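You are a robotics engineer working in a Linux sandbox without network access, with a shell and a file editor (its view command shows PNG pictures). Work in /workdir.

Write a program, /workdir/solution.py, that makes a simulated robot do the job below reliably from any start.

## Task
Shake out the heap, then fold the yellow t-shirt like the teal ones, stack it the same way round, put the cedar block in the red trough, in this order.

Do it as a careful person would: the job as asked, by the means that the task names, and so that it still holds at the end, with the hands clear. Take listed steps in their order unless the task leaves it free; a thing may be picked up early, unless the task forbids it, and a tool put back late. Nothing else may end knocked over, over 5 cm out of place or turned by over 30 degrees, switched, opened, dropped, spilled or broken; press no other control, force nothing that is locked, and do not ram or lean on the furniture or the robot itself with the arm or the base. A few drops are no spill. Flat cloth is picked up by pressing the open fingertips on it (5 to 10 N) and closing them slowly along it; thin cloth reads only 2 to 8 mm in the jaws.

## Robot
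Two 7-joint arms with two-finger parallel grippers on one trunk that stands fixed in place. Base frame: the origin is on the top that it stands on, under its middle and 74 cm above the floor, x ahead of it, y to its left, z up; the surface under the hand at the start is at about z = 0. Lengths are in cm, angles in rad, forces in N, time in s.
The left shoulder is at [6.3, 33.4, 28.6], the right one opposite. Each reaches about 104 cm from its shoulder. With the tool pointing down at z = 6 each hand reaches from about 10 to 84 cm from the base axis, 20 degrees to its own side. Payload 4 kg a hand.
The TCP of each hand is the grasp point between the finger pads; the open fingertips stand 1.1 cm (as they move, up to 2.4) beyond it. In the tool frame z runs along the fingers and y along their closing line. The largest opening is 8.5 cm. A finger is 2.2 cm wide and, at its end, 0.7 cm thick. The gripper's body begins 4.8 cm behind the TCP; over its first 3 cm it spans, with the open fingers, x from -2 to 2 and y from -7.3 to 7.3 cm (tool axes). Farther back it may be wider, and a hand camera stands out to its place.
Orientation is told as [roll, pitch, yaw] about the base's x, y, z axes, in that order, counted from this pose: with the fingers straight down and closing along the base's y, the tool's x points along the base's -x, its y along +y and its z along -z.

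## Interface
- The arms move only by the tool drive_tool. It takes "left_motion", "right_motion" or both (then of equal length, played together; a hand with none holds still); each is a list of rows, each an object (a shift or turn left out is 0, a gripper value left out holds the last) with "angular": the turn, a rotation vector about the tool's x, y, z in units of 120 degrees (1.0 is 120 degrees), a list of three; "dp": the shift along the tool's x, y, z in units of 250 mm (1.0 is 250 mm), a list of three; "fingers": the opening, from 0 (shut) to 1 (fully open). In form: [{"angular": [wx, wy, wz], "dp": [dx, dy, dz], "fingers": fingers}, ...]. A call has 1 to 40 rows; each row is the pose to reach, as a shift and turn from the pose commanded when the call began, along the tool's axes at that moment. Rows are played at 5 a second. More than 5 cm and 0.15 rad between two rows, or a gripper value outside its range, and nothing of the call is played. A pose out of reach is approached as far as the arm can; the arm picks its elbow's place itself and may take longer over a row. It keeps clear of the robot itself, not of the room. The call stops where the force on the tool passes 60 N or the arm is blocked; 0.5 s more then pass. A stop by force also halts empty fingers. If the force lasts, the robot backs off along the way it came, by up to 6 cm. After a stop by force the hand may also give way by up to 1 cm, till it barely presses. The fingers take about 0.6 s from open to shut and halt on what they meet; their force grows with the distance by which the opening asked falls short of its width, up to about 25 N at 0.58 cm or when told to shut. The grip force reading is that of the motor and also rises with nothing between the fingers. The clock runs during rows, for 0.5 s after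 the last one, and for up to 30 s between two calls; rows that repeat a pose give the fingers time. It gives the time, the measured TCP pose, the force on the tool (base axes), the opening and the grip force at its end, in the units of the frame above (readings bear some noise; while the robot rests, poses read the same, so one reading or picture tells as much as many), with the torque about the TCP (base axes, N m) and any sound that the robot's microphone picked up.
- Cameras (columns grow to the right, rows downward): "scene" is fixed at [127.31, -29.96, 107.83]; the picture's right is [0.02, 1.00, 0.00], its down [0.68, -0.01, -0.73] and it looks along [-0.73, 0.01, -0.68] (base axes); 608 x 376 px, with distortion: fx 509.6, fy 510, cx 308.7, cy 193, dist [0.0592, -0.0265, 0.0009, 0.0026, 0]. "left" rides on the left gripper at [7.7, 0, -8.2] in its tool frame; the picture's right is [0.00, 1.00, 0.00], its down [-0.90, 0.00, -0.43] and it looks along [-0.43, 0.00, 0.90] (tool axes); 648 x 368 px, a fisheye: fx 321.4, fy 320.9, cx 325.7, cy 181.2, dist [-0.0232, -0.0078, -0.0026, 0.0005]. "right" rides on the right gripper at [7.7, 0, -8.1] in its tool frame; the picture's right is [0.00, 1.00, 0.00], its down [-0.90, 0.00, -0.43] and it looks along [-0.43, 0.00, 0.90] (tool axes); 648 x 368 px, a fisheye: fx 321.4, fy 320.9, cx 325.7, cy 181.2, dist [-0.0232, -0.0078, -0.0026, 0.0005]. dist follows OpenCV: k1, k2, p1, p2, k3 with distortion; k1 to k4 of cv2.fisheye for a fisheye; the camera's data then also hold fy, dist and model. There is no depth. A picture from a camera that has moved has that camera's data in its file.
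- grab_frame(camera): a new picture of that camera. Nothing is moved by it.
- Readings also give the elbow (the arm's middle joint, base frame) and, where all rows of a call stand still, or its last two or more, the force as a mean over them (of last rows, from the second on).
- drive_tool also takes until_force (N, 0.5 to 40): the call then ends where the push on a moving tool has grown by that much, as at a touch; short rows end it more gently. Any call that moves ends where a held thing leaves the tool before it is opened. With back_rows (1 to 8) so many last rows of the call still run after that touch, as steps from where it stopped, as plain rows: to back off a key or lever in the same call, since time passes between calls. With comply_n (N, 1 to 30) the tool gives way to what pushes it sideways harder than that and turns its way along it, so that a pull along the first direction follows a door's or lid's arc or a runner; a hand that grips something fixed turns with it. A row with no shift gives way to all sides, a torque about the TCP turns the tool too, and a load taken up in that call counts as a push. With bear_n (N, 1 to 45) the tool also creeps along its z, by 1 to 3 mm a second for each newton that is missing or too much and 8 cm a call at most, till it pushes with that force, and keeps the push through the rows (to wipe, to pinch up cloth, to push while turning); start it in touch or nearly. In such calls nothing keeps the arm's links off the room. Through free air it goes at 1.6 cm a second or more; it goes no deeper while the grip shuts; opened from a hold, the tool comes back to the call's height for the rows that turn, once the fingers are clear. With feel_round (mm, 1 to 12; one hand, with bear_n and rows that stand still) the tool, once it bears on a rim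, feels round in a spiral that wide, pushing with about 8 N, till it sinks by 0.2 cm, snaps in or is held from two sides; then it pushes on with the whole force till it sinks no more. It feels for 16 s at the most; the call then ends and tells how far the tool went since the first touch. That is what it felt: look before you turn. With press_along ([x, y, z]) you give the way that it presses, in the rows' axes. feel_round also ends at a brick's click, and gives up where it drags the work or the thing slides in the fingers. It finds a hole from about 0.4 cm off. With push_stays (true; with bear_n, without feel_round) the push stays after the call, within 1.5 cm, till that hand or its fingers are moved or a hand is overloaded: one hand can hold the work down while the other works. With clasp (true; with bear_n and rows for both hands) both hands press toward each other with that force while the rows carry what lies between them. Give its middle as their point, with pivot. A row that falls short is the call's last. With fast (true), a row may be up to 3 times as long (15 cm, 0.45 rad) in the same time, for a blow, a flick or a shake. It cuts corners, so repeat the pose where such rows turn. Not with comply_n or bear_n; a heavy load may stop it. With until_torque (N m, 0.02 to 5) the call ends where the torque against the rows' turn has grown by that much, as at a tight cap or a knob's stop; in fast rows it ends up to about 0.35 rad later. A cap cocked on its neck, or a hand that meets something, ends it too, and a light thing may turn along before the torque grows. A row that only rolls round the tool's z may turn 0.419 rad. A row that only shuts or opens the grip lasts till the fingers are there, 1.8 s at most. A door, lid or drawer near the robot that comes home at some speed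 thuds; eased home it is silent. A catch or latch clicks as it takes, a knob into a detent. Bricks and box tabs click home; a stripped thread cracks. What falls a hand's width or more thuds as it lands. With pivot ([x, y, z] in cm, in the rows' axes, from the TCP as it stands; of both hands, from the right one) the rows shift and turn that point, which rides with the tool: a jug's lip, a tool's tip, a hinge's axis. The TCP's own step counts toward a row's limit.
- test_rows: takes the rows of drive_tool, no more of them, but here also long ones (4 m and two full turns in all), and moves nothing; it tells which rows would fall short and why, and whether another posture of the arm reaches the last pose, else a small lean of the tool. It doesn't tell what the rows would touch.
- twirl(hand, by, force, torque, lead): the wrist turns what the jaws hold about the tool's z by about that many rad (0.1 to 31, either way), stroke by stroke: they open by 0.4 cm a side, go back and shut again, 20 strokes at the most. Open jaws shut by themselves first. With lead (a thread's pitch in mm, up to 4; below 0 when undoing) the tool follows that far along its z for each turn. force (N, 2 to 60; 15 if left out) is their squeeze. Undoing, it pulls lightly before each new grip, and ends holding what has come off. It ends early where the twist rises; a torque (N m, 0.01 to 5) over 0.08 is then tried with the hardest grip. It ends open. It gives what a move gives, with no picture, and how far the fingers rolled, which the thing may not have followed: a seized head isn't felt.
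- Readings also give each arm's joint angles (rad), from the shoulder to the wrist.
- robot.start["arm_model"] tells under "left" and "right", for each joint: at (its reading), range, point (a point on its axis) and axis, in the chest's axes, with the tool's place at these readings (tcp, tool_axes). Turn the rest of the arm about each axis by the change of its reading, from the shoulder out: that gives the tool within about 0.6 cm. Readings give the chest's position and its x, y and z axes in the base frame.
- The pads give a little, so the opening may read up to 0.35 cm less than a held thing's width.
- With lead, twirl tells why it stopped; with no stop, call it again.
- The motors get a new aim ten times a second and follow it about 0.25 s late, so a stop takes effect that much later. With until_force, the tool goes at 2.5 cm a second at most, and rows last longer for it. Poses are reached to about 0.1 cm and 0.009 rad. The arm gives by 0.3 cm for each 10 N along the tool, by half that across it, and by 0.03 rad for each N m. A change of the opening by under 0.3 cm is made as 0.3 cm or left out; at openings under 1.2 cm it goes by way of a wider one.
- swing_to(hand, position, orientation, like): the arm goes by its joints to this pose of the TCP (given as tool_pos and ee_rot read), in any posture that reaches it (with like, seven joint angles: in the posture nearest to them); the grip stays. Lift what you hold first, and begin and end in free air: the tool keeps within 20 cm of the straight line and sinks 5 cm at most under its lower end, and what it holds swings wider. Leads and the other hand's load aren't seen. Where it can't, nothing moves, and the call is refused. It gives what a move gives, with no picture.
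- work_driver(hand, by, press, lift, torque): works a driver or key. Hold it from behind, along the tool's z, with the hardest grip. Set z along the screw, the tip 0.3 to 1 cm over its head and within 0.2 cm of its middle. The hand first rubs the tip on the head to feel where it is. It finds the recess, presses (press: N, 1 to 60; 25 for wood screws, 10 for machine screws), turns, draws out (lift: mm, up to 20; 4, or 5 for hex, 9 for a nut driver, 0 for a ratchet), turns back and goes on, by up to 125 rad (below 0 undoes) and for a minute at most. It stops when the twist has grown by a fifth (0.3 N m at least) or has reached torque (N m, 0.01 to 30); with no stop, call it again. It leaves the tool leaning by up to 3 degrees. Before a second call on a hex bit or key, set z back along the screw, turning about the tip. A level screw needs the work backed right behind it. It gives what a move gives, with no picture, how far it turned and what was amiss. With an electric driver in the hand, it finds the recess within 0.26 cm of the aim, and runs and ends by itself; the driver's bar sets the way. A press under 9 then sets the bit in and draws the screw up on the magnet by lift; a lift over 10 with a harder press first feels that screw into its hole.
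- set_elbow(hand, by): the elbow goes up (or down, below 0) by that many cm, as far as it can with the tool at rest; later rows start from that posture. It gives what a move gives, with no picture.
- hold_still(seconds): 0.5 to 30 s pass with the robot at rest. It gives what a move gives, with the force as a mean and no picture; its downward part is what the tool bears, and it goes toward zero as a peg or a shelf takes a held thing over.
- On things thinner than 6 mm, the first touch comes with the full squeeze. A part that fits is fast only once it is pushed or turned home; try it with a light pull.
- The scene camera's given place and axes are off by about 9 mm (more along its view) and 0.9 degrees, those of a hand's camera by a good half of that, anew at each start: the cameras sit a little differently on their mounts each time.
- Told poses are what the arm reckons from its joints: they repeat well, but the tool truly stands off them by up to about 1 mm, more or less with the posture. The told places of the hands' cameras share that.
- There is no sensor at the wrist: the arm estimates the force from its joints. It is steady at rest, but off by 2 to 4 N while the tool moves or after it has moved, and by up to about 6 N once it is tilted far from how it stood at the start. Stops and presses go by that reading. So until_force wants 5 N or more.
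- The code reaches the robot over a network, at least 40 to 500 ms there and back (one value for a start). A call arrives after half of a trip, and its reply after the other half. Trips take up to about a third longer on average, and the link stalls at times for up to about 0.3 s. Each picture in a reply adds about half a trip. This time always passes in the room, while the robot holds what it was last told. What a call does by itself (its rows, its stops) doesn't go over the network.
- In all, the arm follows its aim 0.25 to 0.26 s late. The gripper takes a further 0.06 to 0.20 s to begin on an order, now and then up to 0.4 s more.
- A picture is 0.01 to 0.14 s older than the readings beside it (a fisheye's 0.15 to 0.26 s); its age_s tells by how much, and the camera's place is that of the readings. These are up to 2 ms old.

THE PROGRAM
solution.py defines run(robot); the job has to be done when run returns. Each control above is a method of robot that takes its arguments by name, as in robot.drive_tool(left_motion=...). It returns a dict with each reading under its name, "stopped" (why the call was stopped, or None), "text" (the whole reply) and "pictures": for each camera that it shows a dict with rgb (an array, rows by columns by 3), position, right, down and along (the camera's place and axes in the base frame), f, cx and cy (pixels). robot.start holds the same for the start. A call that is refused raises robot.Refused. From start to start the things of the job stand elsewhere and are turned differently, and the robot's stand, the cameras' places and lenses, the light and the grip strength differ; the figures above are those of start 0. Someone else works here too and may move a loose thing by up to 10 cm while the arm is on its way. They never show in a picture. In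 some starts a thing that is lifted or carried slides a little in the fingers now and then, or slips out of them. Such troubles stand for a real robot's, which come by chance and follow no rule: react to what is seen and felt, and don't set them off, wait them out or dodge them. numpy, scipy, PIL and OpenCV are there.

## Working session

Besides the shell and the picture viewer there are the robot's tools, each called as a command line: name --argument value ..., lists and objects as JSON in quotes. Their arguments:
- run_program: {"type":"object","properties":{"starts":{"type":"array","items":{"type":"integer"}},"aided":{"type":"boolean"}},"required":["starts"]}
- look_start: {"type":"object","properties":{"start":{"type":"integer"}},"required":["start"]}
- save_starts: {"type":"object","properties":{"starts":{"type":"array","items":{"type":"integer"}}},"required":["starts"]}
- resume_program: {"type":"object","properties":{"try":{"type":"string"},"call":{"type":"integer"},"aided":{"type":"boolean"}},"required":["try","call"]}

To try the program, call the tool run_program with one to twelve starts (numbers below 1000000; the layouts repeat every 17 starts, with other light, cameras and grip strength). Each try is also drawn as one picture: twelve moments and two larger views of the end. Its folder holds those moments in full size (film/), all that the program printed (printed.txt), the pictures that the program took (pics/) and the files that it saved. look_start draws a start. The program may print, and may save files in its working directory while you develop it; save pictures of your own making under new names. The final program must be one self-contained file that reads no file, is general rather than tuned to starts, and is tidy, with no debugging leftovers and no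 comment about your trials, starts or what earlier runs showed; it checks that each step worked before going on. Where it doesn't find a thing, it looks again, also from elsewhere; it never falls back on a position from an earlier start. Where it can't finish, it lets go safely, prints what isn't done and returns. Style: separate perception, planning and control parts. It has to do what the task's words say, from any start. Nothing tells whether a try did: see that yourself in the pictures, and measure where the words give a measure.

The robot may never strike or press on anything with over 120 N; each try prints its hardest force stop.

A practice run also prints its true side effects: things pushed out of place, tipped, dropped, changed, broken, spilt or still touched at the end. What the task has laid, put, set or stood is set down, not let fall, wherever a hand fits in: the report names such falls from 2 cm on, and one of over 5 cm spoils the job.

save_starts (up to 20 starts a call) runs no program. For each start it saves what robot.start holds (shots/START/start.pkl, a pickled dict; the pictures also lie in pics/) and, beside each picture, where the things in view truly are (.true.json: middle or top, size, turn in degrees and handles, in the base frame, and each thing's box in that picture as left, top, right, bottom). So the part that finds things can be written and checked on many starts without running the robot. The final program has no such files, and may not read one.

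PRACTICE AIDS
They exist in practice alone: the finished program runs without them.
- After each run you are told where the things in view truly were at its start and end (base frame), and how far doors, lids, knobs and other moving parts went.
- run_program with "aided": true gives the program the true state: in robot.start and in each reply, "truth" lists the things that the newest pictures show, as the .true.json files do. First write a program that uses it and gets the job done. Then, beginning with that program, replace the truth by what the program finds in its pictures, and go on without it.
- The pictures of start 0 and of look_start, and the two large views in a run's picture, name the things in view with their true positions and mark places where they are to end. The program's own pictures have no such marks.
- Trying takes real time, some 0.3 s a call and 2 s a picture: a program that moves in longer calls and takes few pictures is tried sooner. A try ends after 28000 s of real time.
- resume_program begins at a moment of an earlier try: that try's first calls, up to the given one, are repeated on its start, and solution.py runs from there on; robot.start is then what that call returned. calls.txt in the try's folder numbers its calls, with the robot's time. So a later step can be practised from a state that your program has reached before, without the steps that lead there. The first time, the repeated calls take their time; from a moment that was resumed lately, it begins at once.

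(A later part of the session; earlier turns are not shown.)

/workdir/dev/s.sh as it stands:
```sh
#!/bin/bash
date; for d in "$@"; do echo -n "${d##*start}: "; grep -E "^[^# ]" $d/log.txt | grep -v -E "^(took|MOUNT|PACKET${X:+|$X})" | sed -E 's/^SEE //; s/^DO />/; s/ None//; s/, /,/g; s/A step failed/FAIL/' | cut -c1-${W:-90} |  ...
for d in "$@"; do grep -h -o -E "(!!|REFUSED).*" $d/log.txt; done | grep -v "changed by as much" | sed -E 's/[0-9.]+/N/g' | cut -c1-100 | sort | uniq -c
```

run_program --starts '[17,18,19,20,21,22,24,26,29,31,32,33]' --aided true

```text
start 17: the program ran to its end; ended at 147 s after 54 calls; force stops 0; side effects: ironing board is still touched; picture: runs/020_start17/film.png
truly, at the start (base frame, cm): yellow t-shirt middle [9.9, -18.3, 3.0], its own corners (two of the hem, then the upper outer ends) [[12.6, -13.1, 0.2], [17.9, -17.0, 0.2], [15.9, -23.7, 0.2], [6.3, -18.2, 0.1]], the middle of its top edge [13.7, -21.8, 3.8], 21% lying open; cedar block middle [54.4, -55.9, 1.2], turned 173.0 degrees; red trough top [46.8, -35.9, 0.4], turned -50.0 degrees; folded teal t-shirt middle [34.6, -46.7, 3.4], turned -49.0 degrees; folded teal t-shirt middle [34.6, -46.0, 1.4], turned -51.0 degrees; drawer tray middle [37.6, -43.7, 0.9], turned -50.0 degrees; orange napkin middle [69.7, -45.9, 1.8], its own corners [[69.0, -43.9, 0.1], [78.8, -40.4, 0.1], [62.8, -51.3, 4.0], [59.1, -54.5, 0.1]], 22% lying open
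truly, at the end (base frame, cm): yellow t-shirt middle [39.6, -5.6, 1.0], its own corners (two of the hem, then the upper outer ends) [[40.5, -19.2, 0.2], [32.7, -19.7, 0.2], [19.3, -2.1, 0.9], [58.9, 5.8, 0.9]], the middle of its top edge [37.6, 7.5, 0.6], 72% lying open; cedar block middle [54.4, -55.9, 1.2], turned 173.0 degrees; red trough top [47.7, -36.6, 0.4], turned -52.0 degrees; ironing board middle [73.9, 26.4, -29.5], turned 133.0 degrees; creased napkin middle [82.5, 19.5, 14.6], its own corners [[102.3, 18.3, 14.1], [85.3, 38.0, 14.1], [64.8, 21.1, 15.3], [81.8, 1.4, 15.1]], 100% lying open; folded teal t-shirt middle [35.1, -47.0, 3.4], turned -51.0 degrees; drawer tray middle [38.2, -44.1, 0.9], turned -52.0 degrees; folded teal t-shirt middle [35.2, -46.3, 1.4], turned -53.0 degrees; orange napkin middle [69.7, -45.9, 1.8], its own corners [[69.0, -43.9, 0.1], [78.8, -40.4, 0.1], [62.8, -51.3, 4.0], [59.1, -54.5, 0.1]], 22% lying open

start 18: the program ran to its end; ended at 729 s after 240 calls; force stops 0; side effects: none; picture: runs/020_start18/film.png
truly, at the start (base frame, cm): yellow t-shirt middle [11.1, -18.0, 3.5], its own corners (two of the hem, then the upper outer ends) [[15.8, -10.2, 1.5], [9.0, -15.2, 0.2], [1.0, -17.8, 0.1], [20.2, -21.5, 0.4]], the middle of its top edge [7.9, -26.9, 0.4], 22% lying open; cedar block middle [55.5, -59.1, 1.2], turned 116.0 degrees; red trough top [44.3, -35.5, 0.4], turned -42.0 degrees; folded teal t-shirt middle [33.6, -48.0, 3.4], turned -41.0 degrees; folded teal t-shirt middle [33.6, -47.1, 1.4], turned -43.0 degrees; drawer tray middle [36.2, -44.5, 0.9], turned -42.0 degrees; orange napkin middle [69.7, -45.9, 1.8], its own corners [[69.0, -43.9, 0.1], [78.8, -40.4,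 0.1], [62.8, -51.3, 4.0], [59.1, -54.5, 0.1]], 22% lying open
truly, at the end (base frame, cm): yellow t-shirt middle [32.7, -48.8, 5.6], its own corners (two of the hem, then the upper outer ends) [[35.2, -39.8, 5.5], [40.5, -46.7, 5.3], [32.1, -47.2, 5.1], [27.2, -47.9, 5.3]], the middle of its top edge [38.9, -40.6, 4.6], 29% lying open; cedar block middle [44.1, -35.6, 1.6], turned -131.0 degrees; red trough top [44.3, -35.5, 0.4], turned -42.0 degrees; folded teal t-shirt middle [33.6, -48.0, 3.4], turned -41.0 degrees; drawer tray middle [36.2, -44.5, 0.9], turned -42.0 degrees; folded teal t-shirt middle [33.6, -47.1, 1.4], turned -43.0 degrees; orange napkin middle [69.7, -45.9, 1.8], its own corners [[69.0, -43.9, 0.1], [78.8, -40.4, 0.1], [62.8, -51.3, 4.0], [59.1, -54.5, 0.1]], 22% lying open

start 19: the program ran to its end; ended at 484 s after 177 calls; force stops 0; side effects: none; picture: runs/020_start19/film.png
truly, at the start (base frame, cm): yellow t-shirt middle [9.9, -18.3, 3.0], its own corners (two of the hem, then the upper outer ends) [[12.6, -13.1, 0.2], [17.9, -17.0, 0.2], [15.9, -23.7, 0.2], [6.3, -18.2, 0.1]], the middle of its top edge [13.7, -21.8, 3.8], 21% lying open; cedar block middle [48.9, -64.8, 1.2], turned 130.0 degrees; red trough top [46.2, -36.3, 0.4], turned -49.0 degrees; folded teal t-shirt middle [34.1, -47.4, 3.4], turned -48.0 degrees; folded teal t-shirt middle [34.2, -46.7, 1.4], turned -50.0 degrees; drawer tray middle [37.1, -44.3, 0.9], turned -49.0 degrees
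truly, at the end (base frame, cm): yellow t-shirt middle [45.0, -6.2, 1.3], its own corners (two of the hem, then the upper outer ends) [[53.4, -5.0, 0.7], [47.7, -15.3, 0.6], [47.2, -6.8, 0.6], [46.4, 3.7, 1.3]], the middle of its top edge [53.8, -12.1, 0.2], 31% lying open; cedar block middle [48.9, -64.8, 1.2], turned 130.0 degrees; red trough top [46.2, -36.3, 0.4], turned -49.0 degrees

start 20: the program ran to its end; ended at 549 s after 186 calls; force stops 0; side effects: none; picture: runs/020_start20/film.png
truly, at the start (base frame, cm): yellow t-shirt middle [9.9, -18.3, 3.0], its own corners (two of the hem, then the upper outer ends) [[12.6, -13.1, 0.2], [17.9, -17.0, 0.2], [15.9, -23.7, 0.2], [6.3, -18.2, 0.1]], the middle of its top edge [13.7, -21.8, 3.8], 21% lying open; cedar block middle [54.1, -59.8, 1.2], turned 126.0 degrees; red trough top [43.7, -36.4, 0.4], turned -43.0 degrees; folded teal t-shirt middle [32.8, -48.7, 3.4], turned -42.0 degrees; folded teal t-shirt middle [32.9, -47.9, 1.4], turned -44.0 degrees; drawer tray middle [35.5, -45.3, 0.9], turned -43.0 degrees; orange napkin middle [69.7, -45.9, 1.8], its own corners [[69.0, -43.9, 0.1], [78.8, -40.4, 0.1], [62.8, -51.3, 4.0], [59.1, -54.5, 0.1]], 22% lying open
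truly, at the end (base frame, cm): yellow t-shirt middle [32.2, -50.0, 5.6], its own corners (two of the hem, then the upper outer ends) [[34.6, -39.8, 5.4], [40.5, -48.1, 5.0], [30.5, -49.7, 5.2], [30.3, -51.7, 5.9]], the middle of its top edge [38.5, -42.6, 4.9], 28% lying open; cedar block middle [43.8, -36.5, 1.6], turned 138.0 degrees; red trough top [43.7, -36.4, 0.4], turned -43.0 degrees; folded teal t-shirt middle [32.8, -48.7, 3.4], turned -42.0 degrees; drawer tray middle [35.5, -45.3, 0.9], turned -43.0 degrees; folded teal t-shirt middle [32.9, -47.9, 1.4], turned -44.0 degrees; orange napkin middle [69.7, -45.9, 1.8], its own corners [[69.0, -43.9, 0.1], [78.8, -40.4, 0.1], [62.8, -51.3, 4.0], [59.1, -54.5, 0.1]], 22% lying open

start 21: the program ran to its end; ended at 460 s after 141 calls; force stops 0; side effects: none; picture: runs/020_start21/film.png
truly, at the start (base frame, cm): yellow t-shirt middle [9.9, -18.3, 3.0], its own corners (two of the hem, then the upper outer ends) [[12.6, -13.1, 0.2], [17.9, -17.0, 0.2], [15.9, -23.7, 0.2], [6.3, -18.2, 0.1]], the middle of its top edge [13.7, -21.8, 3.8], 21% lying open; cedar block middle [53.6, -62.2, 1.2], turned 120.0 degrees; red trough top [43.8, -36.0, 0.4], turned -38.0 degrees; folded teal t-shirt middle [34.1, -49.1, 3.4], turned -37.0 degrees; folded teal t-shirt middle [33.8, -48.1, 1.4], turned -39.0 degrees; drawer tray middle [36.4, -45.5, 0.9], turned -38.0 degrees; orange napkin middle [69.7, -45.9, 1.8], its own corners [[69.0, -43.9, 0.1], [78.8, -40.4, 0.1], [62.8, -51.3, 4.0], [59.1, -54.5, 0.1]], 22% lying open
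truly, at the end (base frame, cm): yellow t-shirt middle [32.8, -50.3, 5.6], its own corners (two of the hem, then the upper outer ends) [[32.5, -43.5, 5.5], [40.3, -49.0, 5.1], [32.4, -46.7, 5.2], [36.8, -48.1, 6.0]], the middle of its top edge [38.8, -42.7, 4.6], 29% lying open; cedar block middle [43.9, -36.0, 1.6], turned 142.0 degrees; red trough top [43.8, -36.0, 0.4], turned -38.0 degrees; folded teal t-shirt middle [34.1, -49.1, 3.4], turned -37.0 degrees; drawer tray middle [36.4, -45.5, 0.9], turned -38.0 degrees; folded teal t-shirt middle [33.8, -48.1, 1.4], turned -39.0 degrees; orange napkin middle [69.7, -45.9, 1.8], its own corners [[69.0, -43.9, 0.1], [78.8, -40.4, 0.1], [62.8, -51.3, 4.0], [59.1, -54.5, 0.1]], 22% lying open

start 22: the program ran to its end; ended at 366 s after 128 calls; force stops 0; side effects: none; picture: runs/020_start22/film.png
truly, at the start (base frame, cm): yellow t-shirt middle [9.9, -18.3, 3.0], its own corners (two of the hem, then the upper outer ends) [[12.6, -13.1, 0.2], [17.9, -17.0, 0.2], [15.9, -23.7, 0.2], [6.3, -18.2, 0.1]], the middle of its top edge [13.7, -21.8, 3.8], 21% lying open; cedar block middle [48.4, -62.6, 1.2], turned 120.0 degrees; red trough top [45.6, -39.9, 0.4], turned -47.0 degrees; folded teal t-shirt middle [33.8, -51.2, 3.4], turned -46.0 degrees; folded teal t-shirt middle [33.9, -50.5, 1.4], turned -49.0 degrees; drawer tray middle [36.7, -48.0, 0.9], turned -47.0 degrees; orange napkin middle [69.7, -45.9, 1.8], its own corners [[69.0, -43.9, 0.1], [78.8, -40.4, 0.1], [62.8, -51.3, 4.0], [59.1, -54.5, 0.1]], 22% lying open
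truly, at the end (base frame, cm): yellow t-shirt middle [32.8, -52.2, 6.0], its own corners (two of the hem, then the upper outer ends) [[34.4, -42.4, 5.1], [42.3, -51.0, 5.3], [32.7, -53.9, 5.4], [28.1, -52.0, 5.5]], the middle of its top edge [39.3, -44.9, 4.8], 27% lying open; cedar block middle [48.4, -62.6, 1.2], turned 120.0 degrees; red trough top [45.6, -39.9, 0.4], turned -47.0 degrees; folded teal t-shirt middle [33.8, -51.2, 3.4], turned -46.0 degrees; folded teal t-shirt middle [33.9, -50.5, 1.4], turned -49.0 degrees; drawer tray middle [36.7, -48.0, 0.9], turned -47.0 degrees

start 24: the program ran to its end; ended at 542 s after 187 calls; force stops 0; side effects: none; picture: runs/020_start24/film.png
truly, at the start (base frame, cm): yellow t-shirt middle [11.1, -18.0, 3.5], its own corners (two of the hem, then the upper outer ends) [[15.8, -10.2, 1.5], [9.0, -15.2, 0.2], [1.0, -17.8, 0.1], [20.2, -21.5, 0.4]], the middle of its top edge [7.9, -26.9, 0.4], 22% lying open; cedar block middle [56.2, -59.7, 1.2], turned 103.0 degrees; red trough top [45.3, -37.7, 0.4], turned -47.0 degrees; folded teal t-shirt middle [33.5, -49.0, 3.4], turned -46.0 degrees; folded teal t-shirt middle [33.5, -48.3, 1.4], turned -49.0 degrees; drawer tray middle [36.4, -45.8, 0.9], turned -47.0 degrees; orange napkin middle [69.7, -45.9, 1.8], its own corners [[69.0, -43.9, 0.1], [78.8, -40.4, 0.1], [62.8, -51.3, 4.0], [59.1, -54.5, 0.1]], 22% lying open
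truly, at the end (base frame, cm): yellow t-shirt middle [32.7, -50.1, 5.6], its own corners (two of the hem, then the upper outer ends) [[35.5, -39.9, 5.2], [42.1, -47.4, 5.9], [32.6, -49.6, 5.0], [28.3, -50.7, 5.2]], the middle of its top edge [40.3, -44.2, 5.7], 30% lying open; cedar block middle [56.2, -59.7, 1.2], turned 103.0 degrees; red trough top [45.3, -37.7, 0.4], turned -47.0 degrees; folded teal t-shirt middle [33.5, -49.0, 3.4], turned -46.0 degrees; folded teal t-shirt middle [33.5, -48.3, 1.4], turned -49.0 degrees; drawer tray middle [36.4, -45.8, 0.9], turned -47.0 degrees

start 26: the program ran to its end; ended at 449 s after 148 calls; force stops 0; side effects: none; picture: runs/020_start26/film.png
truly, at the start (base frame, cm): yellow t-shirt middle [9.9, -18.3, 3.0], its own corners (two of the hem, then the upper outer ends) [[12.6, -13.1, 0.2], [17.9, -17.0, 0.2], [15.9, -23.7, 0.2], [6.3, -18.2, 0.1]], the middle of its top edge [13.7, -21.8, 3.8], 21% lying open; cedar block middle [51.1, -63.8, 1.2], turned 111.0 degrees; red trough top [47.0, -36.4, 0.4], turned -44.0 degrees; folded teal t-shirt middle [35.9, -48.5, 3.4], turned -43.0 degrees; folded teal t-shirt middle [36.0, -47.7, 1.4], turned -45.0 degrees; drawer tray middle [38.6, -45.2, 0.9], turned -44.0 degrees; orange napkin middle [69.7, -45.9, 1.8], its own corners [[69.0, -43.9, 0.1], [78.8, -40.4, 0.1], [62.8, -51.3, 4.0], [59.1, -54.5, 0.1]], 22% lying open
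truly, at the end (base frame, cm): yellow t-shirt middle [35.4, -49.3, 5.6], its own corners (two of the hem, then the upper outer ends) [[37.0, -41.7, 5.1], [42.1, -45.7, 5.2], [34.5, -45.8, 5.0], [36.3, -48.9, 5.4]], the middle of its top edge [42.8, -41.3, 4.6], 28% lying open; cedar block middle [47.0, -36.6, 1.6], turned 136.0 degrees; red trough top [47.0, -36.4, 0.4], turned -44.0 degrees; folded teal t-shirt middle [35.9, -48.5, 3.4], turned -43.0 degrees; drawer tray middle [38.6, -45.2, 0.9], turned -44.0 degrees; folded teal t-shirt middle [36.0, -47.7, 1.4], turned -45.0 degrees; orange napkin middle [69.7, -45.9, 1.8], its own corners [[69.0, -43.9, 0.1], [78.8, -40.4, 0.1], [62.8, -51.3, 4.0], [59.1, -54.5, 0.1]], 22% lying open

start 29: the program ran to its end; ended at 569 s after 187 calls; force stops 0; side effects: none; picture: runs/020_start29/film.png
truly, at the start (base frame, cm): yellow t-shirt middle [11.1, -18.0, 3.5], its own corners (two of the hem, then the upper outer ends) [[15.8, -10.2, 1.5], [9.0, -15.2, 0.2], [1.0, -17.8, 0.1], [20.2, -21.5, 0.4]], the middle of its top edge [7.9, -26.9, 0.4], 22% lying open; cedar block middle [51.8, -61.4, 1.2], turned 117.0 degrees; red trough top [45.1, -40.0, 0.4], turned -44.0 degrees; folded teal t-shirt middle [34.0, -52.1, 3.4], turned -43.0 degrees; folded teal t-shirt middle [34.1, -51.3, 1.4], turned -45.0 degrees; drawer tray middle [36.7, -48.7, 0.9], turned -44.0 degrees; orange napkin middle [69.7, -45.9, 1.8], its own corners [[69.0, -43.9, 0.1], [78.8, -40.4, 0.1], [62.8, -51.3, 4.0], [59.1, -54.5, 0.1]], 22% lying open
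truly, at the end (base frame, cm): yellow t-shirt middle [33.4, -52.9, 5.7], its own corners (two of the hem, then the upper outer ends) [[35.9, -44.1, 5.1], [42.7, -50.5, 5.3], [33.8, -57.2, 5.8], [30.0, -53.2, 5.5]], the middle of its top edge [40.7, -45.6, 4.6], 29% lying open; cedar block middle [45.1, -39.9, 1.6], turned 136.0 degrees; red trough top [45.1, -40.0, 0.4], turned -44.0 degrees; folded teal t-shirt middle [34.0, -52.1, 3.4], turned -43.0 degrees; drawer tray middle [36.7, -48.7, 0.9], turned -44.0 degrees; folded teal t-shirt middle [34.1, -51.3, 1.4], turned -45.0 degrees; orange napkin middle [69.7, -45.9, 1.8], its own corners [[69.0, -43.9, 0.1], [78.8, -40.4, 0.1], [62.8, -51.3, 4.0], [59.1, -54.5, 0.1]], 22% lying open

start 31: the program ran to its end; ended at 322 s after 109 calls; force stops 0; side effects: none; picture: runs/020_start31/film.png
truly, at the start (base frame, cm): yellow t-shirt middle [11.1, -18.0, 3.5], its own corners (two of the hem, then the upper outer ends) [[15.8, -10.2, 1.5], [9.0, -15.2, 0.2], [1.0, -17.8, 0.1], [20.2, -21.5, 0.4]], the middle of its top edge [7.9, -26.9, 0.4], 22% lying open; cedar block middle [48.8, -63.1, 1.2], turned 107.0 degrees; red trough top [43.0, -32.6, 0.4], turned -32.0 degrees; folded teal t-shirt middle [34.6, -46.7, 3.4], turned -31.0 degrees; folded teal t-shirt middle [34.2, -45.7, 1.4], turned -34.0 degrees; drawer tray middle [36.6, -42.9, 0.9], turned -32.0 degrees
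truly, at the end (base frame, cm): yellow t-shirt middle [33.9, -2.9, 0.8], its own corners (two of the hem, then the upper outer ends) [[53.5, -9.2, 1.3], [49.9, -14.4, 1.8], [23.4, -2.2, 2.7], [30.1, 2.7, 1.8]], the middle of its top edge [17.7, 4.4, 0.2], 50% lying open; cedar block middle [48.8, -63.1, 1.2], turned 107.0 degrees; red trough top [43.0, -32.6, 0.4], turned -32.0 degrees

start 32: the program ran to its end; ended at 537 s after 168 calls; force stops 0; side effects: none; picture: runs/020_start32/film.png
truly, at the start (base frame, cm): yellow t-shirt middle [11.1, -18.0, 3.5], its own corners (two of the hem, then the upper outer ends) [[15.8, -10.2, 1.5], [9.0, -15.2, 0.2], [1.0, -17.8, 0.1], [20.2, -21.5, 0.4]], the middle of its top edge [7.9, -26.9, 0.4], 22% lying open; cedar block middle [48.5, -63.0, 1.2], turned 169.0 degrees; red trough top [44.3, -37.3, 0.4], turned -48.0 degrees; folded teal t-shirt middle [32.3, -48.4, 3.4], turned -47.0 degrees; folded teal t-shirt middle [32.3, -47.7, 1.4], turned -50.0 degrees; drawer tray middle [35.2, -45.3, 0.9], turned -48.0 degrees; orange napkin middle [69.7, -45.9, 1.8], its own corners [[69.0, -43.9, 0.1], [78.8, -40.4, 0.1], [62.8, -51.3, 4.0], [59.1, -54.5, 0.1]], 22% lying open
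truly, at the end (base frame, cm): yellow t-shirt middle [31.0, -49.4, 5.6], its own corners (two of the hem, then the upper outer ends) [[34.7, -39.9, 5.4], [39.6, -48.5, 5.5], [34.9, -57.4, 5.1], [28.2, -49.4, 5.0]], the middle of its top edge [38.1, -42.0, 4.7], 29% lying open; cedar block middle [44.2, -37.4, 1.6], turned -48.0 degrees; red trough top [44.3, -37.3, 0.4], turned -48.0 degrees; folded teal t-shirt middle [32.3, -48.4, 3.4], turned -47.0 degrees; drawer tray middle [35.2, -45.3, 0.9], turned -48.0 degrees; folded teal t-shirt middle [32.3, -47.7, 1.4], turned -50.0 degrees; orange napkin middle [69.7, -45.9, 1.8], its own corners [[69.0, -43.9, 0.1], [78.8, -40.4, 0.1], [62.8, -51.3, 4.0], [59.1, -54.5, 0.1]], 22% lying open

start 33: the program ran to its end; ended at 478 s after 147 calls; force stops 0; side effects: none; picture: runs/020_start33/film.png
truly, at the start (base frame, cm): yellow t-shirt middle [9.9, -18.3, 3.0], its own corners (two of the hem, then the upper outer ends) [[12.6, -13.1, 0.2], [17.9, -17.0, 0.2], [15.9, -23.7, 0.2], [6.3, -18.2, 0.1]], the middle of its top edge [13.7, -21.8, 3.8], 21% lying open; cedar block middle [55.8, -59.3, 1.2], turned 170.0 degrees; red trough top [42.7, -38.4, 0.4], turned -44.0 degrees; folded teal t-shirt middle [31.5, -50.5, 3.4], turned -43.0 degrees; folded teal t-shirt middle [31.6, -49.7, 1.4], turned -45.0 degrees; drawer tray middle [34.2, -47.1, 0.9], turned -44.0 degrees; orange napkin middle [69.7, -45.9, 1.8], its own corners [[69.0, -43.9, 0.1], [78.8, -40.4, 0.1], [62.8, -51.3, 4.0], [59.1, -54.5, 0.1]], 22% lying open
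truly, at the end (base frame, cm): yellow t-shirt middle [34.1, -2.0, 1.2], its own corners (two of the hem, then the upper outer ends) [[36.3, -17.2, 0.2], [55.9, -5.9, 1.0], [33.4, -6.6, 0.1], [24.2, -1.0, 0.8]], the middle of its top edge [20.9, 4.9, 0.2], 47% lying open; cedar block middle [55.8, -59.3, 1.2], turned 170.0 degrees; red trough top [42.7, -38.4, 0.4], turned -44.0 degrees; folded teal t-shirt middle [31.5, -50.5, 3.4], turned -43.0 degrees; drawer tray middle [34.2, -47.1, 0.9], turned -44.0 degrees; folded teal t-shirt middle [31.6, -49.7, 1.4], turned -45.0 degrees; orange napkin middle [69.7, -45.9, 1.8], its own corners [[69.0, -43.9, 0.1], [78.8, -40.4, 0.1], [62.8, -51.3, 4.0], [59.1, -54.5, 0.1]], 22% lying open
```

```bash
cd /workdir; sed -i 's/; grep -A30 CRASH $d\/log.txt | tail -5//' dev/s.sh; X="SEE|BODY|CRASH" dev/s.sh runs/020* | sed 's/>fold SIDE True//g; s/>hang/h/g'
```

```text
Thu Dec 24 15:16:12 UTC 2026
17: h >hem FAIL: stopped in row 9 (left hand): the arm was blocked; the commanded pose is now the mea FAIL: a hand fell short of its goal Not done: shaking out,folding and stacking the yellow t-shirt; putting the cedar block in  t147 w627
18: h h >sleeves h h h >ends >hem >shoulders >other side >shoulders  [8.1,8.3,7.9]  [9.2,8.4,8.0] >fold NEAT -0.5 [17.8,19.2] out 0.4 rag 0.8 pr [-0.9,0.0] z 4.2 >carry True [0.87,0.64] NEAT -0.3 [18.0,18.7] out 0.4 rag 1.0 pr [-1.1,-0.1] z 9.1 PLACE -0.4 [-0.0,-0.3] 3.5 >pat NEAT -0.3 [18.3,19.6] out 0.4 rag 0.7 pr [-1.1,-0.4] z 7.9 PLACE -0.6 [-0.3,-0.2] 4.2 >block >fetch FAIL: the block has been moved >fetch  t729 w2344
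19: h h >ends h h h >ends >hem >other side >shoulders  [8.8,9.8,9.7]  [8.5,8.5,8.1] >fold NEAT 0.1 [19.5,19.9] out 0.5 rag 0.8 pr [-0.1,0.4] z 4.2 FAIL: the fold is not neat RuntimeError: cap  t484 w1776
20: h h h >ends >shoulders >one side >shoulders  [8.4,9.1,8.7]  [9.3,9.0,8.2] >fold NEAT -0.6 [18.1,18.9] out 0.4 rag 0.7 pr [0.8,-0.2] z 4.5 >carry True [0.84,0.71] NEAT 0.0 [17.1,18.2] out 0.5 rag 0.9 pr [1.3,-0.6] z 9.0 PLACE -0.4 [0.4,-0.3] 1.9 >pat NEAT -0.4 [17.6,18.8] out 0.7 rag 0.9 pr [1.0,-0.6] z 7.5 PLACE -0.4 [0.2,-0.4] 2.6 >block >fetch FAIL: the block has been moved >fetch  t549 w1894
21: h h >shoulders >other side  [8.2,8.5,8.9]  [9.3,8.3,7.9] >fold NEAT -0.3 [17.7,20.1] out 0.2 rag 0.5 pr [-0.2,1.2] z 3.5 >carry True [0.59,0.9] NEAT 0.0 [17.4,19.2] out 0.4 rag 1.2 pr [-0.0,1.5] z 9.4 PLACE -0.3 [-0.1,-0.8] 2.6 >pat NEAT -0.3 [17.9,19.8] out 0.3 rag 1.0 pr [0.0,1.2] z 7.4 PLACE -0.5 [-0.4,-0.9] 2.0 >block >fetch  t460 w1599
22: h >other side >other side >shoulders  [8.6,9.1,8.6]  [8.8,9.4,8.9] >fold NEAT -0.3 [18.7,18.9] out 0.5 rag 1.0 pr [-1.1,0.0] z 4.9 >carry True [0.68,0.65] NEAT inf [16.4,18.2] out 2.3 rag 8.2 pr False z 9.7 PLACE 0.3 [0.4,0.1] 6.0 NEAT inf [18.0,18.4] out 1.1 rag 1.1 pr False z 9.7 PLACE -0.2 [-0.1,-0.2] 3.7 FAIL: the shirt does not lie neatly on the pile RuntimeError: cap  t366 w1290
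24: h h h >ends >shoulders >hem >other side >shoulders  [8.3,9.2,8.8]  [9.2,8.4,7.9] >fold NEAT -0.4 [18.7,18.9] out 0.4 rag 1.1 pr [-0.4,-0.0] z 5.2 >carry False [5.44,5.4] NEAT -0.6 [18.4,18.9] out 0.4 rag 1.1 pr [0.1,-0.3] z 5.2 >carry True [0.49,0.43] NEAT 0.1 [18.8,18.2] out 0.5 rag 0.6 pr [-0.2,-0.9] z 9.3 PLACE -0.2 [-0.0,-0.2] 3.4 >pat NEAT 0.5 [19.7,18.8] out 0.4 rag 0.8 pr [-0.4,-0.8] z 7.6 PLACE -0.3 [0.0,-0.2] 3.3 NEAT 0.6 [19.7,18.8] out 0.4 rag 0.8 pr [-0.4,-0.8] z 7.6 PLACE -0.3 [0.0,-0.2] 3.3 FAIL: the shirt does not lie neatly on the pile RuntimeError: cap  t542 w1828
26: h >other side >hem >shoulders  [7.6,8.1,8.2]  [8.6,8.2,7.9] >fold NEAT -0.3 [16.7,19.0] out 0.3 rag 0.9 pr [0.1,1.2] z 4.4 >carry True [0.68,0.61] NEAT -0.0 [16.4,20.0] out 0.4 rag 0.9 pr [0.3,-0.6] z 8.5 PLACE -0.5 [0.1,0.2] 2.8 >pat NEAT -0.5 [16.9,20.5] out 0.3 rag 0.9 pr [0.2,-0.8] z 7.4 PLACE -0.6 [-0.0,0.4] 2.6 >block >fetch  t449 w1629
29: h h h >ends >shoulders >other side >shoulders  [7.9,9.2,8.7]  [8.6,8.3,8.4] >fold NEAT -0.4 [18.4,19.8] out 0.7 rag 1.0 pr [-0.9,-0.0] z 3.9 >carry False [5.4,5.43] NEAT -0.6 [17.7,19.4] out 0.5 rag 0.9 pr [-0.7,0.1] z 3.8 >carry True [0.53,0.72] NEAT -0.4 [17.8,18.6] out 0.7 rag 0.7 pr [-0.5,0.0] z 9.0 PLACE -1.0 [0.0,-0.1] 0.7 >pat NEAT -0.7 [18.5,19.4] out 0.4 rag 0.8 pr [-0.5,-0.3] z 7.7 PLACE -1.1 [-0.1,0.0] 1.1 >block >fetch  t569 w1844
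31: h h >ends >shoulders >hem  [7.9,8.3,8.3] >fold SIDE False [8.1,7.3,7.1] FAIL: a side fold is crooked RuntimeError: cap  t322 w1208
32: h h >ends >one side >shoulders >hem  [8.4,8.4,8.2]  [8.1,8.5,8.1] >fold NEAT -0.8 [17.9,19.5] out 0.3 rag 0.9 pr [-0.3,-0.1] z 4.1 >carry True [0.68,0.83] NEAT -0.2 [17.9,18.4] out 0.8 rag 0.8 pr [-0.4,0.1] z 9.4 PLACE -0.4 [-0.1,-0.4] -1.4 >pat NEAT -0.7 [18.5,19.1] out 0.4 rag 0.8 pr [-0.5,-0.3] z 7.7 PLACE -1.0 [-0.2,-0.4] -0.6 >block >fetch  t537 w1692
33: h h >ends >hem >shoulders >hem >other side  [8.5,9.0,8.7]  [8.3,8.1,7.9] >fold FAIL: stopped in row 4 (right hand): the held thing left the tool; the commanded pose is n h RuntimeError: cap  t478 w1672
      6 !! left hand out of reach, approached as far as the arm can: row N (row N: joint N at its end (N is 
      1 !! stopped (left hand): the arm was blocked (hand on something outside); the commanded pose is now t
      1 !! stopped in row N (left hand): the arm was blocked; the commanded pose is now the measured one
      1 !! stopped in row N (right hand): the held thing left the tool; the commanded pose is now the measur
```

```bash
cd /workdir; ls; wc -l src/*.py; ls runs | tail -30; ls runs/020_start17 | head -80
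```

```text
dev
pics
runs
shots
solution.py
src
start0
  136 src/10_geometry.py
  143 src/20_perception.py
  124 src/25_shirt.py
   71 src/27_things.py
  160 src/30_reach.py
  237 src/32_plans.py
  242 src/40_control.py
  133 src/45_moves.py
  159 src/50_task.py
 1405 total
014_start7
014_start9
015_start4
016_start4
017_start4
018_start4
019_start1
019_start10
019_start11
019_start13
019_start14
019_start15
019_start16
019_start2
019_start3
019_start6
019_start7
019_start8
020_start17
020_start18
020_start19
020_start20
020_start21
020_start22
020_start24
020_start26
020_start29
020_start31
020_start32
020_start33
calls.txt
film
film.png
log.txt
pics
printed.txt
s01_scene_.pkl
s02_right_.pkl
s03_right_.pkl
s04_right_.pkl
s05_right_.pkl
s06_right_.pkl
s07_right_.pkl
s08_right_.pkl
s09_right_.pkl
s10_right_.pkl
s11_right_tray.pkl
s12_scene_packet.pkl
s13_left_packet.pkl
s13_left_packet.txt
s14_right_hang.pkl
s14_right_hang.txt
solution.py
```

```bash
cd /workdir; cat src/10_geometry.py src/20_perception.py src/25_shirt.py
```

```text
"""Shake out the yellow t-shirt, fold it like the teal ones, stack it, put the block in the trough.

Lengths are in cm and angles in degrees. A tool pose is [x, y, z, yaw, lean_x, lean_y]: the
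fingers point down, turned by yaw, and then lean toward the heading of (lean_x, lean_y).
"""
from collections import namedtuple
from contextlib import suppress
from itertools import chain, combinations_with_replacement

import cv2
import numpy as np
from scipy import ndimage, optimize
from scipy.spatial import cKDTree
from scipy.spatial.transform import Rotation

# ======================================================================================
# Geometry of the robot and of its work table
# ======================================================================================

HANDS = ("left", "right")
OTHER = {"left": "right", "right": "left"}
SHOULDER = {"left": np.array([6.0, 33.0]), "right": np.array([6.0, -33.0])}
FINGERS_DOWN = np.diag([-1.0, 1.0, -1.0])
CAMERA_IN_TOOL = np.array([7.7, 0.0, -8.2])
FULL_OPENING = 8.5
SQUARE = np.array([(-0.5, -0.5), (0.5, -0.5), (0.5, 0.5), (-0.5, 0.5)])


def unit(angle):
    return np.array([np.cos(np.radians(angle)), np.sin(np.radians(angle))])


def heading(vector):
    return float(np.degrees(np.arctan2(vector[1], vector[0])))


def length(vector):
    return np.linalg.norm(vector, axis=-1)


def normed(vector):
    return np.asarray(vector, float) / max(length(vector), 1e-9)


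def left_of(vector):
    return np.array([-vector[1], vector[0]])


def nearest_turn(angle, to, period=360.0):
    """The angle, shifted by whole periods to lie nearest to another one."""
    return to + (angle - to + period / 2) % period - period / 2


def turned(points, angle):
    cos, sin = np.cos(np.radians(angle)), np.sin(np.radians(angle))
    return np.stack([cos * points[..., 0] - sin * points[..., 1],
                     sin * points[..., 0] + cos * points[..., 1]], axis=-1)


def resample(polygon, spacing):
    closed = np.vstack([polygon, polygon[:1]])
    run = np.r_[0.0, np.cumsum(length(np.diff(closed, axis=0)))]
    stations = np.arange(0.0, run[-1], spacing)
    return np.column_stack([np.interp(stations, run, closed[:, k]) for k in (0, 1)])


class Region:
    """A polygon that tells how far points lie outside it (below 0: inside)."""

    def __init__(self, polygon, cell=0.2, margin=15.0):
        self.corner, self.cell = polygon.min(axis=0) - margin, cell
        columns, rows = ((np.ptp(polygon, axis=0) + 2 * margin) / cell).astype(int)
        mask = cv2.fillPoly(np.zeros((rows, columns), np.uint8),
                            [np.round((polygon - self.corner) / cell).astype(np.int32)], 1)
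        self.field = cell * (ndimage.distance_transform_edt(1 - mask)
                             - ndimage.distance_transform_edt(mask))

    def outside(self, points):
        cells = (np.asarray(points) - self.corner) / self.cell
        return ndimage.map_coordinates(self.field, [cells[..., 1], cells[..., 0]], order=1,
                                       mode="nearest")


class Frame:
    """A place and direction on the table; y points to the collar."""

    def __init__(self, origin, up):
        self.origin, self.up = np.asarray(origin, float), normed(up)
        self.across = -left_of(self.up)

    def to_base(self, points):
        return self.origin + self.direction(points)

    def direction(self, vectors):
        return np.asarray(vectors, float) @ np.array([self.across, self.up])

    def to_local(self, points):
        return (np.asarray(points) - self.origin) @ np.array([self.across, self.up]).T


# The robot is mounted aslant on its table: U runs along the table, V across it.
U, V = unit(-45.0), unit(45.0)
FAR_EDGE = 50.0  # along V; beyond it furniture stands higher than the table


def table_point(u, v):
    return u * U + v * V


def pose(xy, z, yaw, lean=(0.0, 0.0)):
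    return np.array([xy[0], xy[1], z, yaw, lean[0], lean[1]], float)


def at_height(tool_pose, z):
    return np.r_[tool_pose[:2], z, tool_pose[3:]]


def shifted(tool_pose, shift):
    return tool_pose + np.r_[shift, np.zeros(6 - len(shift))]


def lean_matrix(lean):
    return Rotation.from_rotvec([lean[1], -lean[0], 0.0], degrees=True).as_matrix()


def tool_axes(tool_pose):
    spin = Rotation.from_euler("z", tool_pose[3], degrees=True).as_matrix()
    return lean_matrix(tool_pose[4:]) @ spin @ FINGERS_DOWN


def tip_reach(opening):
    """How far the fingertips stand beyond the TCP; they swing on an arc as they close."""
    link = 5.7
    return 2.4 - link + np.sqrt(link ** 2 - (opening / 2 - 0.55) ** 2)


# ======================================================================================
# Perception
# ======================================================================================

def project(camera, points):
    """Pixel columns and rows of points in the base frame; negative where out of view."""
    ray = np.asarray(points, float) - camera["position"]
    x, y, z = (ray @ np.asarray(camera[axis]) for axis in ("right", "down", "along"))
    k = camera["dist"]
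    if camera["model"] == "fisheye":
        radius = np.maximum(np.hypot(x, y), 1e-9)
        angle = np.arctan2(radius, z)
        scale = angle * np.polyval([k[3], k[2], k[1], k[0], 1.0], angle ** 2) / radius
        a, b, seen = x * scale, y * scale, angle < 1.05
    else:
        x, y = x / np.maximum(z, 1e-6), y / np.maximum(z, 1e-6)
        r2 = x * x + y * y
        scale = np.polyval([k[4], k[1], k[0], 1.0], r2)
        a = x * scale + 2 * k[2] * x * y + k[3] * (r2 + 2 * x * x)
        b = y * scale + 2 * k[3] * x * y + k[2] * (r2 + 2 * y * y)
        seen = r2 < 1.5
    return (np.where(seen, camera["f"] * a + camera["cx"], -99.0),
            np.where(seen, camera["fy"] * b + camera["cy"], -99.0))


class TopView:
    """A picture redrawn as a map of one level plane, with U to the right and V upward."""

    def __init__(self, camera, centre, half_size, z, cell=0.15):
        self.camera, self.cell, self.z = camera, cell, z
        half_u, half_v = np.broadcast_to(half_size, 2)
        self.origin = np.asarray(centre) - half_u * U + half_v * V
        rows, columns = np.mgrid[:int(2 * half_v / cell), :int(2 * half_u / cell)]
        self.xy = self.to_base(np.dstack([columns, rows]))
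        source = project(camera, np.dstack([self.xy, np.full(rows.shape, z)]))
        self.rgb = cv2.remap(np.ascontiguousarray(camera["rgb"]), source[0].astype(np.float32),
                             source[1].astype(np.float32), cv2.INTER_LINEAR)
        smooth = cv2.GaussianBlur(self.rgb.astype(np.float32), (0, 0), 0.8)
        red, green, blue = np.moveaxis(np.log(smooth + 4.0), 2, 0)
        self.lit, self.glaring = smooth.max(axis=2) > 35, smooth[..., 1] > 190
        self.redness, self.warmth = self._against_wood(red - green, green - blue)

    def _against_wood(self, redness, warmth):
        """Tells colours as differences from the table's, which takes out the camera's cast."""
        wood = self.lit & (redness > 0.03) & (redness < 0.45) & (warmth > 0.1)
        wood &= (warmth - redness > -0.1) & (warmth - redness < 0.36)
        if not wood.any():
            return redness - 0.17, warmth - 0.3
        return redness - np.median(redness[wood]), warmth - np.median(warmth[wood])

    def to_base(self, cells):
        cells = np.asarray(cells, float) * self.cell
        return self.origin + cells[..., :1] * U - cells[..., 1:] * V

    def to_cells(self, points):
        offset = (np.asarray(points) - self.origin) / self.cell
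        return np.stack([offset @ U, -offset @ V], axis=-1)

    def sample(self, layer, points):
        cells = self.to_cells(points)
        return ndimage.map_coordinates(layer.astype(np.float32, copy=False),
                                       [cells[..., 1], cells[..., 0]], order=1, mode="nearest")

    def area(self, mask):
        return float(np.count_nonzero(mask)) * self.cell ** 2

    def morph(self, mask, operation, diameter):
        size = int(diameter / self.cell) | 1
        kernel = cv2.getStructuringElement(cv2.MORPH_ELLIPSE, (size, size))
        return cv2.morphologyEx(mask.astype(np.uint8), operation, kernel) > 0

    def blobs(self, mask, least_area):
        """The filled connected parts of a mask, largest first."""
        contours, _ = cv2.findContours(mask.astype(np.uint8), cv2.RETR_EXTERNAL,
                                       cv2.CHAIN_APPROX_NONE)
        large = [c for c in contours if cv2.contourArea(c) * self.cell ** 2 >= least_area]
        return [cv2.drawContours(np.zeros(mask.shape, np.uint8), [c], 0, 1, -1) > 0
                for c in sorted(large, key=cv2.contourArea, reverse=True)]

    def outline(self, blob):
        contours, _ = cv2.findContours(blob.astype(np.uint8), cv2.RETR_EXTERNAL,
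                                       cv2.CHAIN_APPROX_NONE)
        return self.to_base(max(contours, key=len)[:, 0])

    def hull(self, mask):
        corners = cv2.convexHull(cv2.findNonZero(mask.astype(np.uint8)))
        return cv2.fillConvexPoly(np.zeros(mask.shape, np.uint8), corners, 1) > 0

    def rectangle(self, blob):
        """The frame (y along the long side) and the size of the least box round a blob."""
        centre, (first, second), angle = cv2.minAreaRect(self.outline(blob).astype(np.float32))
        return Frame(centre, unit(angle + 90.0 * (second > first))), np.sort([first, second])


class Cloth:
    """The yellow shirt as a top view shows it."""

    def __init__(self, view, mask, printed):
        self.view, self.mask, self.printed = view, mask, printed
        self.points = view.xy[mask]
        outline = ndimage.gaussian_filter1d(view.outline(mask), 1.5, axis=0, mode="wrap")
        self.edge, self.region = resample(outline, 1.0), Region(outline)
        self.area = view.area(mask)
        self.centre = self.points.mean(axis=0)
        self.print_place = view.xy[printed].mean(axis=0) if view.area(printed) > 3.0 else None

    def bluntness(self, points, radius=4.0):
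        """The share of cloth in a disc round each point: 0.5 at a straight edge, less at a tip."""
        coarse = self.view.xy[::3, ::3][self.mask[::3, ::3]]
        count = cKDTree(coarse).query_ball_point(points, radius, return_length=True)
        return count * (3 * self.view.cell) ** 2 / (np.pi * radius ** 2)

    def inward(self, point, radius=4.0):
        """The direction from a point of the outline into the cloth."""
        distance = length(self.points - point)
        return normed(self.points[distance < distance.min() + radius].mean(axis=0) - point)

    def reach(self, point, direction):
        """How far the cloth extends from a point in a direction."""
        offsets = self.points - point
        return (offsets[abs(offsets @ left_of(direction)) < 0.5] @ direction).max(initial=-99.0)


def find_cloth(view):
    yellow = view.lit & (view.warmth - view.redness > 0.2)
    yellow &= (view.redness < 0.17) & (view.redness > -0.35)
    yellow = view.morph(yellow, cv2.MORPH_OPEN, 0.5)
    parts = view.blobs(yellow, 60.0)
    if not parts:
        return None
    pale = view.glaring & (view.redness < -0.06) & (view.warmth - view.redness > 0.04)
    pale = view.morph(pale | yellow, cv2.MORPH_OPEN, 0.8) & pale
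    yellow |= pale & view.morph(view.hull(parts[0]), cv2.MORPH_DILATE, 2.0)
    red = view.lit & (view.redness > 0.3) & (view.redness > view.warmth + 0.25)
    rim = view.morph(view.blobs(yellow, 60.0)[0], cv2.MORPH_DILATE, 2.0)
    printed = np.zeros_like(red)
    for patch in view.blobs(red, 0.5):
        if view.area(patch) < 60.0 and view.sample(rim, view.outline(patch)).mean() > 0.55:
            printed |= patch
    joined = view.morph(yellow | printed, cv2.MORPH_CLOSE, 1.3)
    return Cloth(view, view.blobs(joined, 60.0)[0], printed)


# The shirt's pattern: x across from its middle, y from the hem to the collar.
HALF_PATTERN = np.array([(0, 0), (14.3, 0), (14.3, 22), (17.7, 23), (22, 29.8), (14, 34.3),
                         (4.7, 38.5), (2.5, 37.6), (0, 37.4)], float)
SHIRT_LENGTH = HALF_PATTERN[:, 1].max()
PATTERN = np.vstack([HALF_PATTERN, HALF_PATTERN[-2:0:-1] * [-1, 1]])
PATTERN_EDGE, PATTERN_REGION = resample(PATTERN, 1.0), Region(PATTERN)
BODY_EDGE = PATTERN_EDGE[(PATTERN_EDGE[:, 1] < 17.0) | (abs(PATTERN_EDGE[:, 0]) < 10.0)]
PATTERN_MIDDLE, PRINT_PLACE = np.array([0.0, 20.0]), np.array([0.0, 26.3])


class Layout:
    """The pattern lying on the table with at most one fold.

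    Its numbers are the place (x, y) and heading of the fold line, with the cloth on its left, the
    line's heading in the pattern, and its distance from the pattern's middle. A table of such
    numbers stands for many layouts at once.
    """

    def __init__(self, numbers):
        self.numbers = np.asarray(numbers, float)
        spread = self.numbers[..., None, :]
        self.place, self.line, self.slant = spread[..., :2], spread[..., 2], spread[..., 3]
        self.offset = spread[..., 4:] * [0.0, 1.0]

    def from_fold(self, pattern_points):
        return turned(np.asarray(pattern_points) - PATTERN_MIDDLE, -self.slant) + self.offset

    def to_base(self, pattern_points):
        local = self.from_fold(pattern_points)
        local[..., 1] = abs(local[..., 1])
        return self.place + turned(local, self.line)

    def _outside_pattern(self, local):
        return PATTERN_REGION.outside(turned(local - self.offset, self.slant) + PATTERN_MIDDLE)

    def outside(self, points):
        local = turned(points - self.place, -self.line)
        layers = np.minimum(self._outside_pattern(local), self._outside_pattern(local * [1, -1]))
        return np.maximum(layers, -local[..., 1])

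    def lies_free(self, pattern_points):
        """Whether a pinch at these points would catch no other part of the shirt."""
        local = self.from_fold(pattern_points)
        return (abs(local[..., 1]) < 2.5) | (self._outside_pattern(local * [1, -1]) > 2.0)

    def misfit(self, cloth, thinning=1):
        parts = [self.outside(cloth.edge[::thinning]),
                 np.maximum(cloth.region.outside(self.to_base(PATTERN_EDGE[::thinning])), 0.0)]
        if cloth.print_place is not None:
            off = length(self.to_base([PRINT_PLACE]) - cloth.print_place)
            parts += [np.maximum(off - 2.0, 0.0)] * (20 // thinning)
        return np.concatenate(parts, axis=-1)

    def cost(self, cloth, thinning=1):
        return np.mean(np.sqrt(1.0 + self.misfit(cloth, thinning) ** 2) - 1.0, axis=-1)


def fit_layouts(cloth):
    """Layouts that explain the outline, best first."""
    hull = cv2.convexHull(cloth.edge.astype(np.float32))
    corners = cv2.approxPolyDP(hull, 1.5, True)[:, 0]
    shapes = np.array([(0, 0, 0, slant, offset) for slant in range(0, 360, 10)
                       for offset in np.arange(0.5, 26.0, 1.5)])
    inner = np.mgrid[-22:23:2, 1:39:2].reshape(2, -1).T
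    middles = Layout(shapes).to_base(inner[PATTERN_REGION.outside(inner) < 0]).mean(axis=1)
    guesses = []
    for first, second in zip(corners, np.roll(corners, -1, axis=0)):
        along = normed(second - first)
        for slide in (-2.5, 0.0, 2.5) if length(second - first) > 12.0 else ():
            station = (cloth.centre - first) @ along + slide - middles[:, :1]
            guesses.append(np.c_[first + station * along, shapes[:, 2] + heading(along), shapes[:, 3:]])
    if not guesses:
        return []
    guesses = np.vstack(guesses)
    costs, fits = Layout(guesses).cost(cloth, 4), []
    for _ in range(8):
        guess = guesses[costs.argmin()]
        costs[(guesses[:, 2] == guess[2]) & (abs(nearest_turn(guesses[:, 3] - guess[3], 0)) < 25)] = np.inf
        fits.append(Layout(optimize.least_squares(
            lambda numbers: Layout(numbers).misfit(cloth), guess, loss="soft_l1",
            x_scale=[1, 1, 4, 4, 1], max_nfev=25).x))
    return sorted(fits, key=lambda layout: layout.cost(cloth))


def recognise(cloth):
    """The layout that the shirt lies in, unless it is too crumpled to tell."""
    layouts = fit_layouts(cloth) if cloth.area > 560.0 else []
    return layouts[0] if layouts and layouts[0].cost(cloth) < (0.8 if cloth.area > 850.0 else 0.5) else None


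def fit_body(cloth, layout):
    """A flat shirt's frame, from the hem's middle to the collar's, and its edges' worst misfit."""
    def misfit(numbers):
        marks = BODY_EDGE + np.outer(BODY_EDGE[:, 1] > 30.0, [numbers[3], 0.0])
        return cloth.region.outside(Frame(numbers[:2], unit(numbers[2])).to_base(marks))

    belly, chest = layout.to_base([(0, 10), (0, 20)])
    best = optimize.least_squares(misfit, np.r_[2 * belly - chest, heading(chest - belly), 0.0],
                                  loss="soft_l1", f_scale=0.5, x_scale=[1, 1, 4, 1]).x
    collar = Frame(best[:2], unit(best[2])).direction([best[3], SHIRT_LENGTH])
    return Frame(best[:2], collar), max(np.percentile(abs(misfit(best)), 96), abs(best[3]) / 1.5)


class Packet:
    """A folded shirt, fitted to an outline; its frame stands in its middle."""

    def __init__(self, outline, collar_guess):
        edge = resample(outline, 0.5)

        def misfit(numbers):
            local = Frame(numbers[:2], unit(numbers[2])).to_local(edge)
            half_width, half_length, collar = numbers[3:]
            shoulders = PATTERN_REGION.outside(np.maximum(
                local + [-collar, SHIRT_LENGTH - half_length], [-np.inf, PATTERN_MIDDLE[1]]))
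            return np.max([abs(local[:, 0]) - half_width, -half_length - local[:, 1], shoulders], axis=0)

        extent = np.ptp(Frame((0, 0), collar_guess).to_local(edge), axis=0)
        best = optimize.least_squares(lambda numbers: np.r_[misfit(numbers), 0.3 * numbers[5]],
                                      np.r_[edge.mean(axis=0), heading(collar_guess), extent / 2 - 0.5, 0],
                                      loss="soft_l1", f_scale=0.5, x_scale=[1, 1, 4, 1, 1, 1]).x
        self.frame, self.size = Frame(best[:2], unit(best[2])), 2 * best[3:5]
        self.collar_offset, self.ragged = best[5], float(abs(misfit(best)).max())
```

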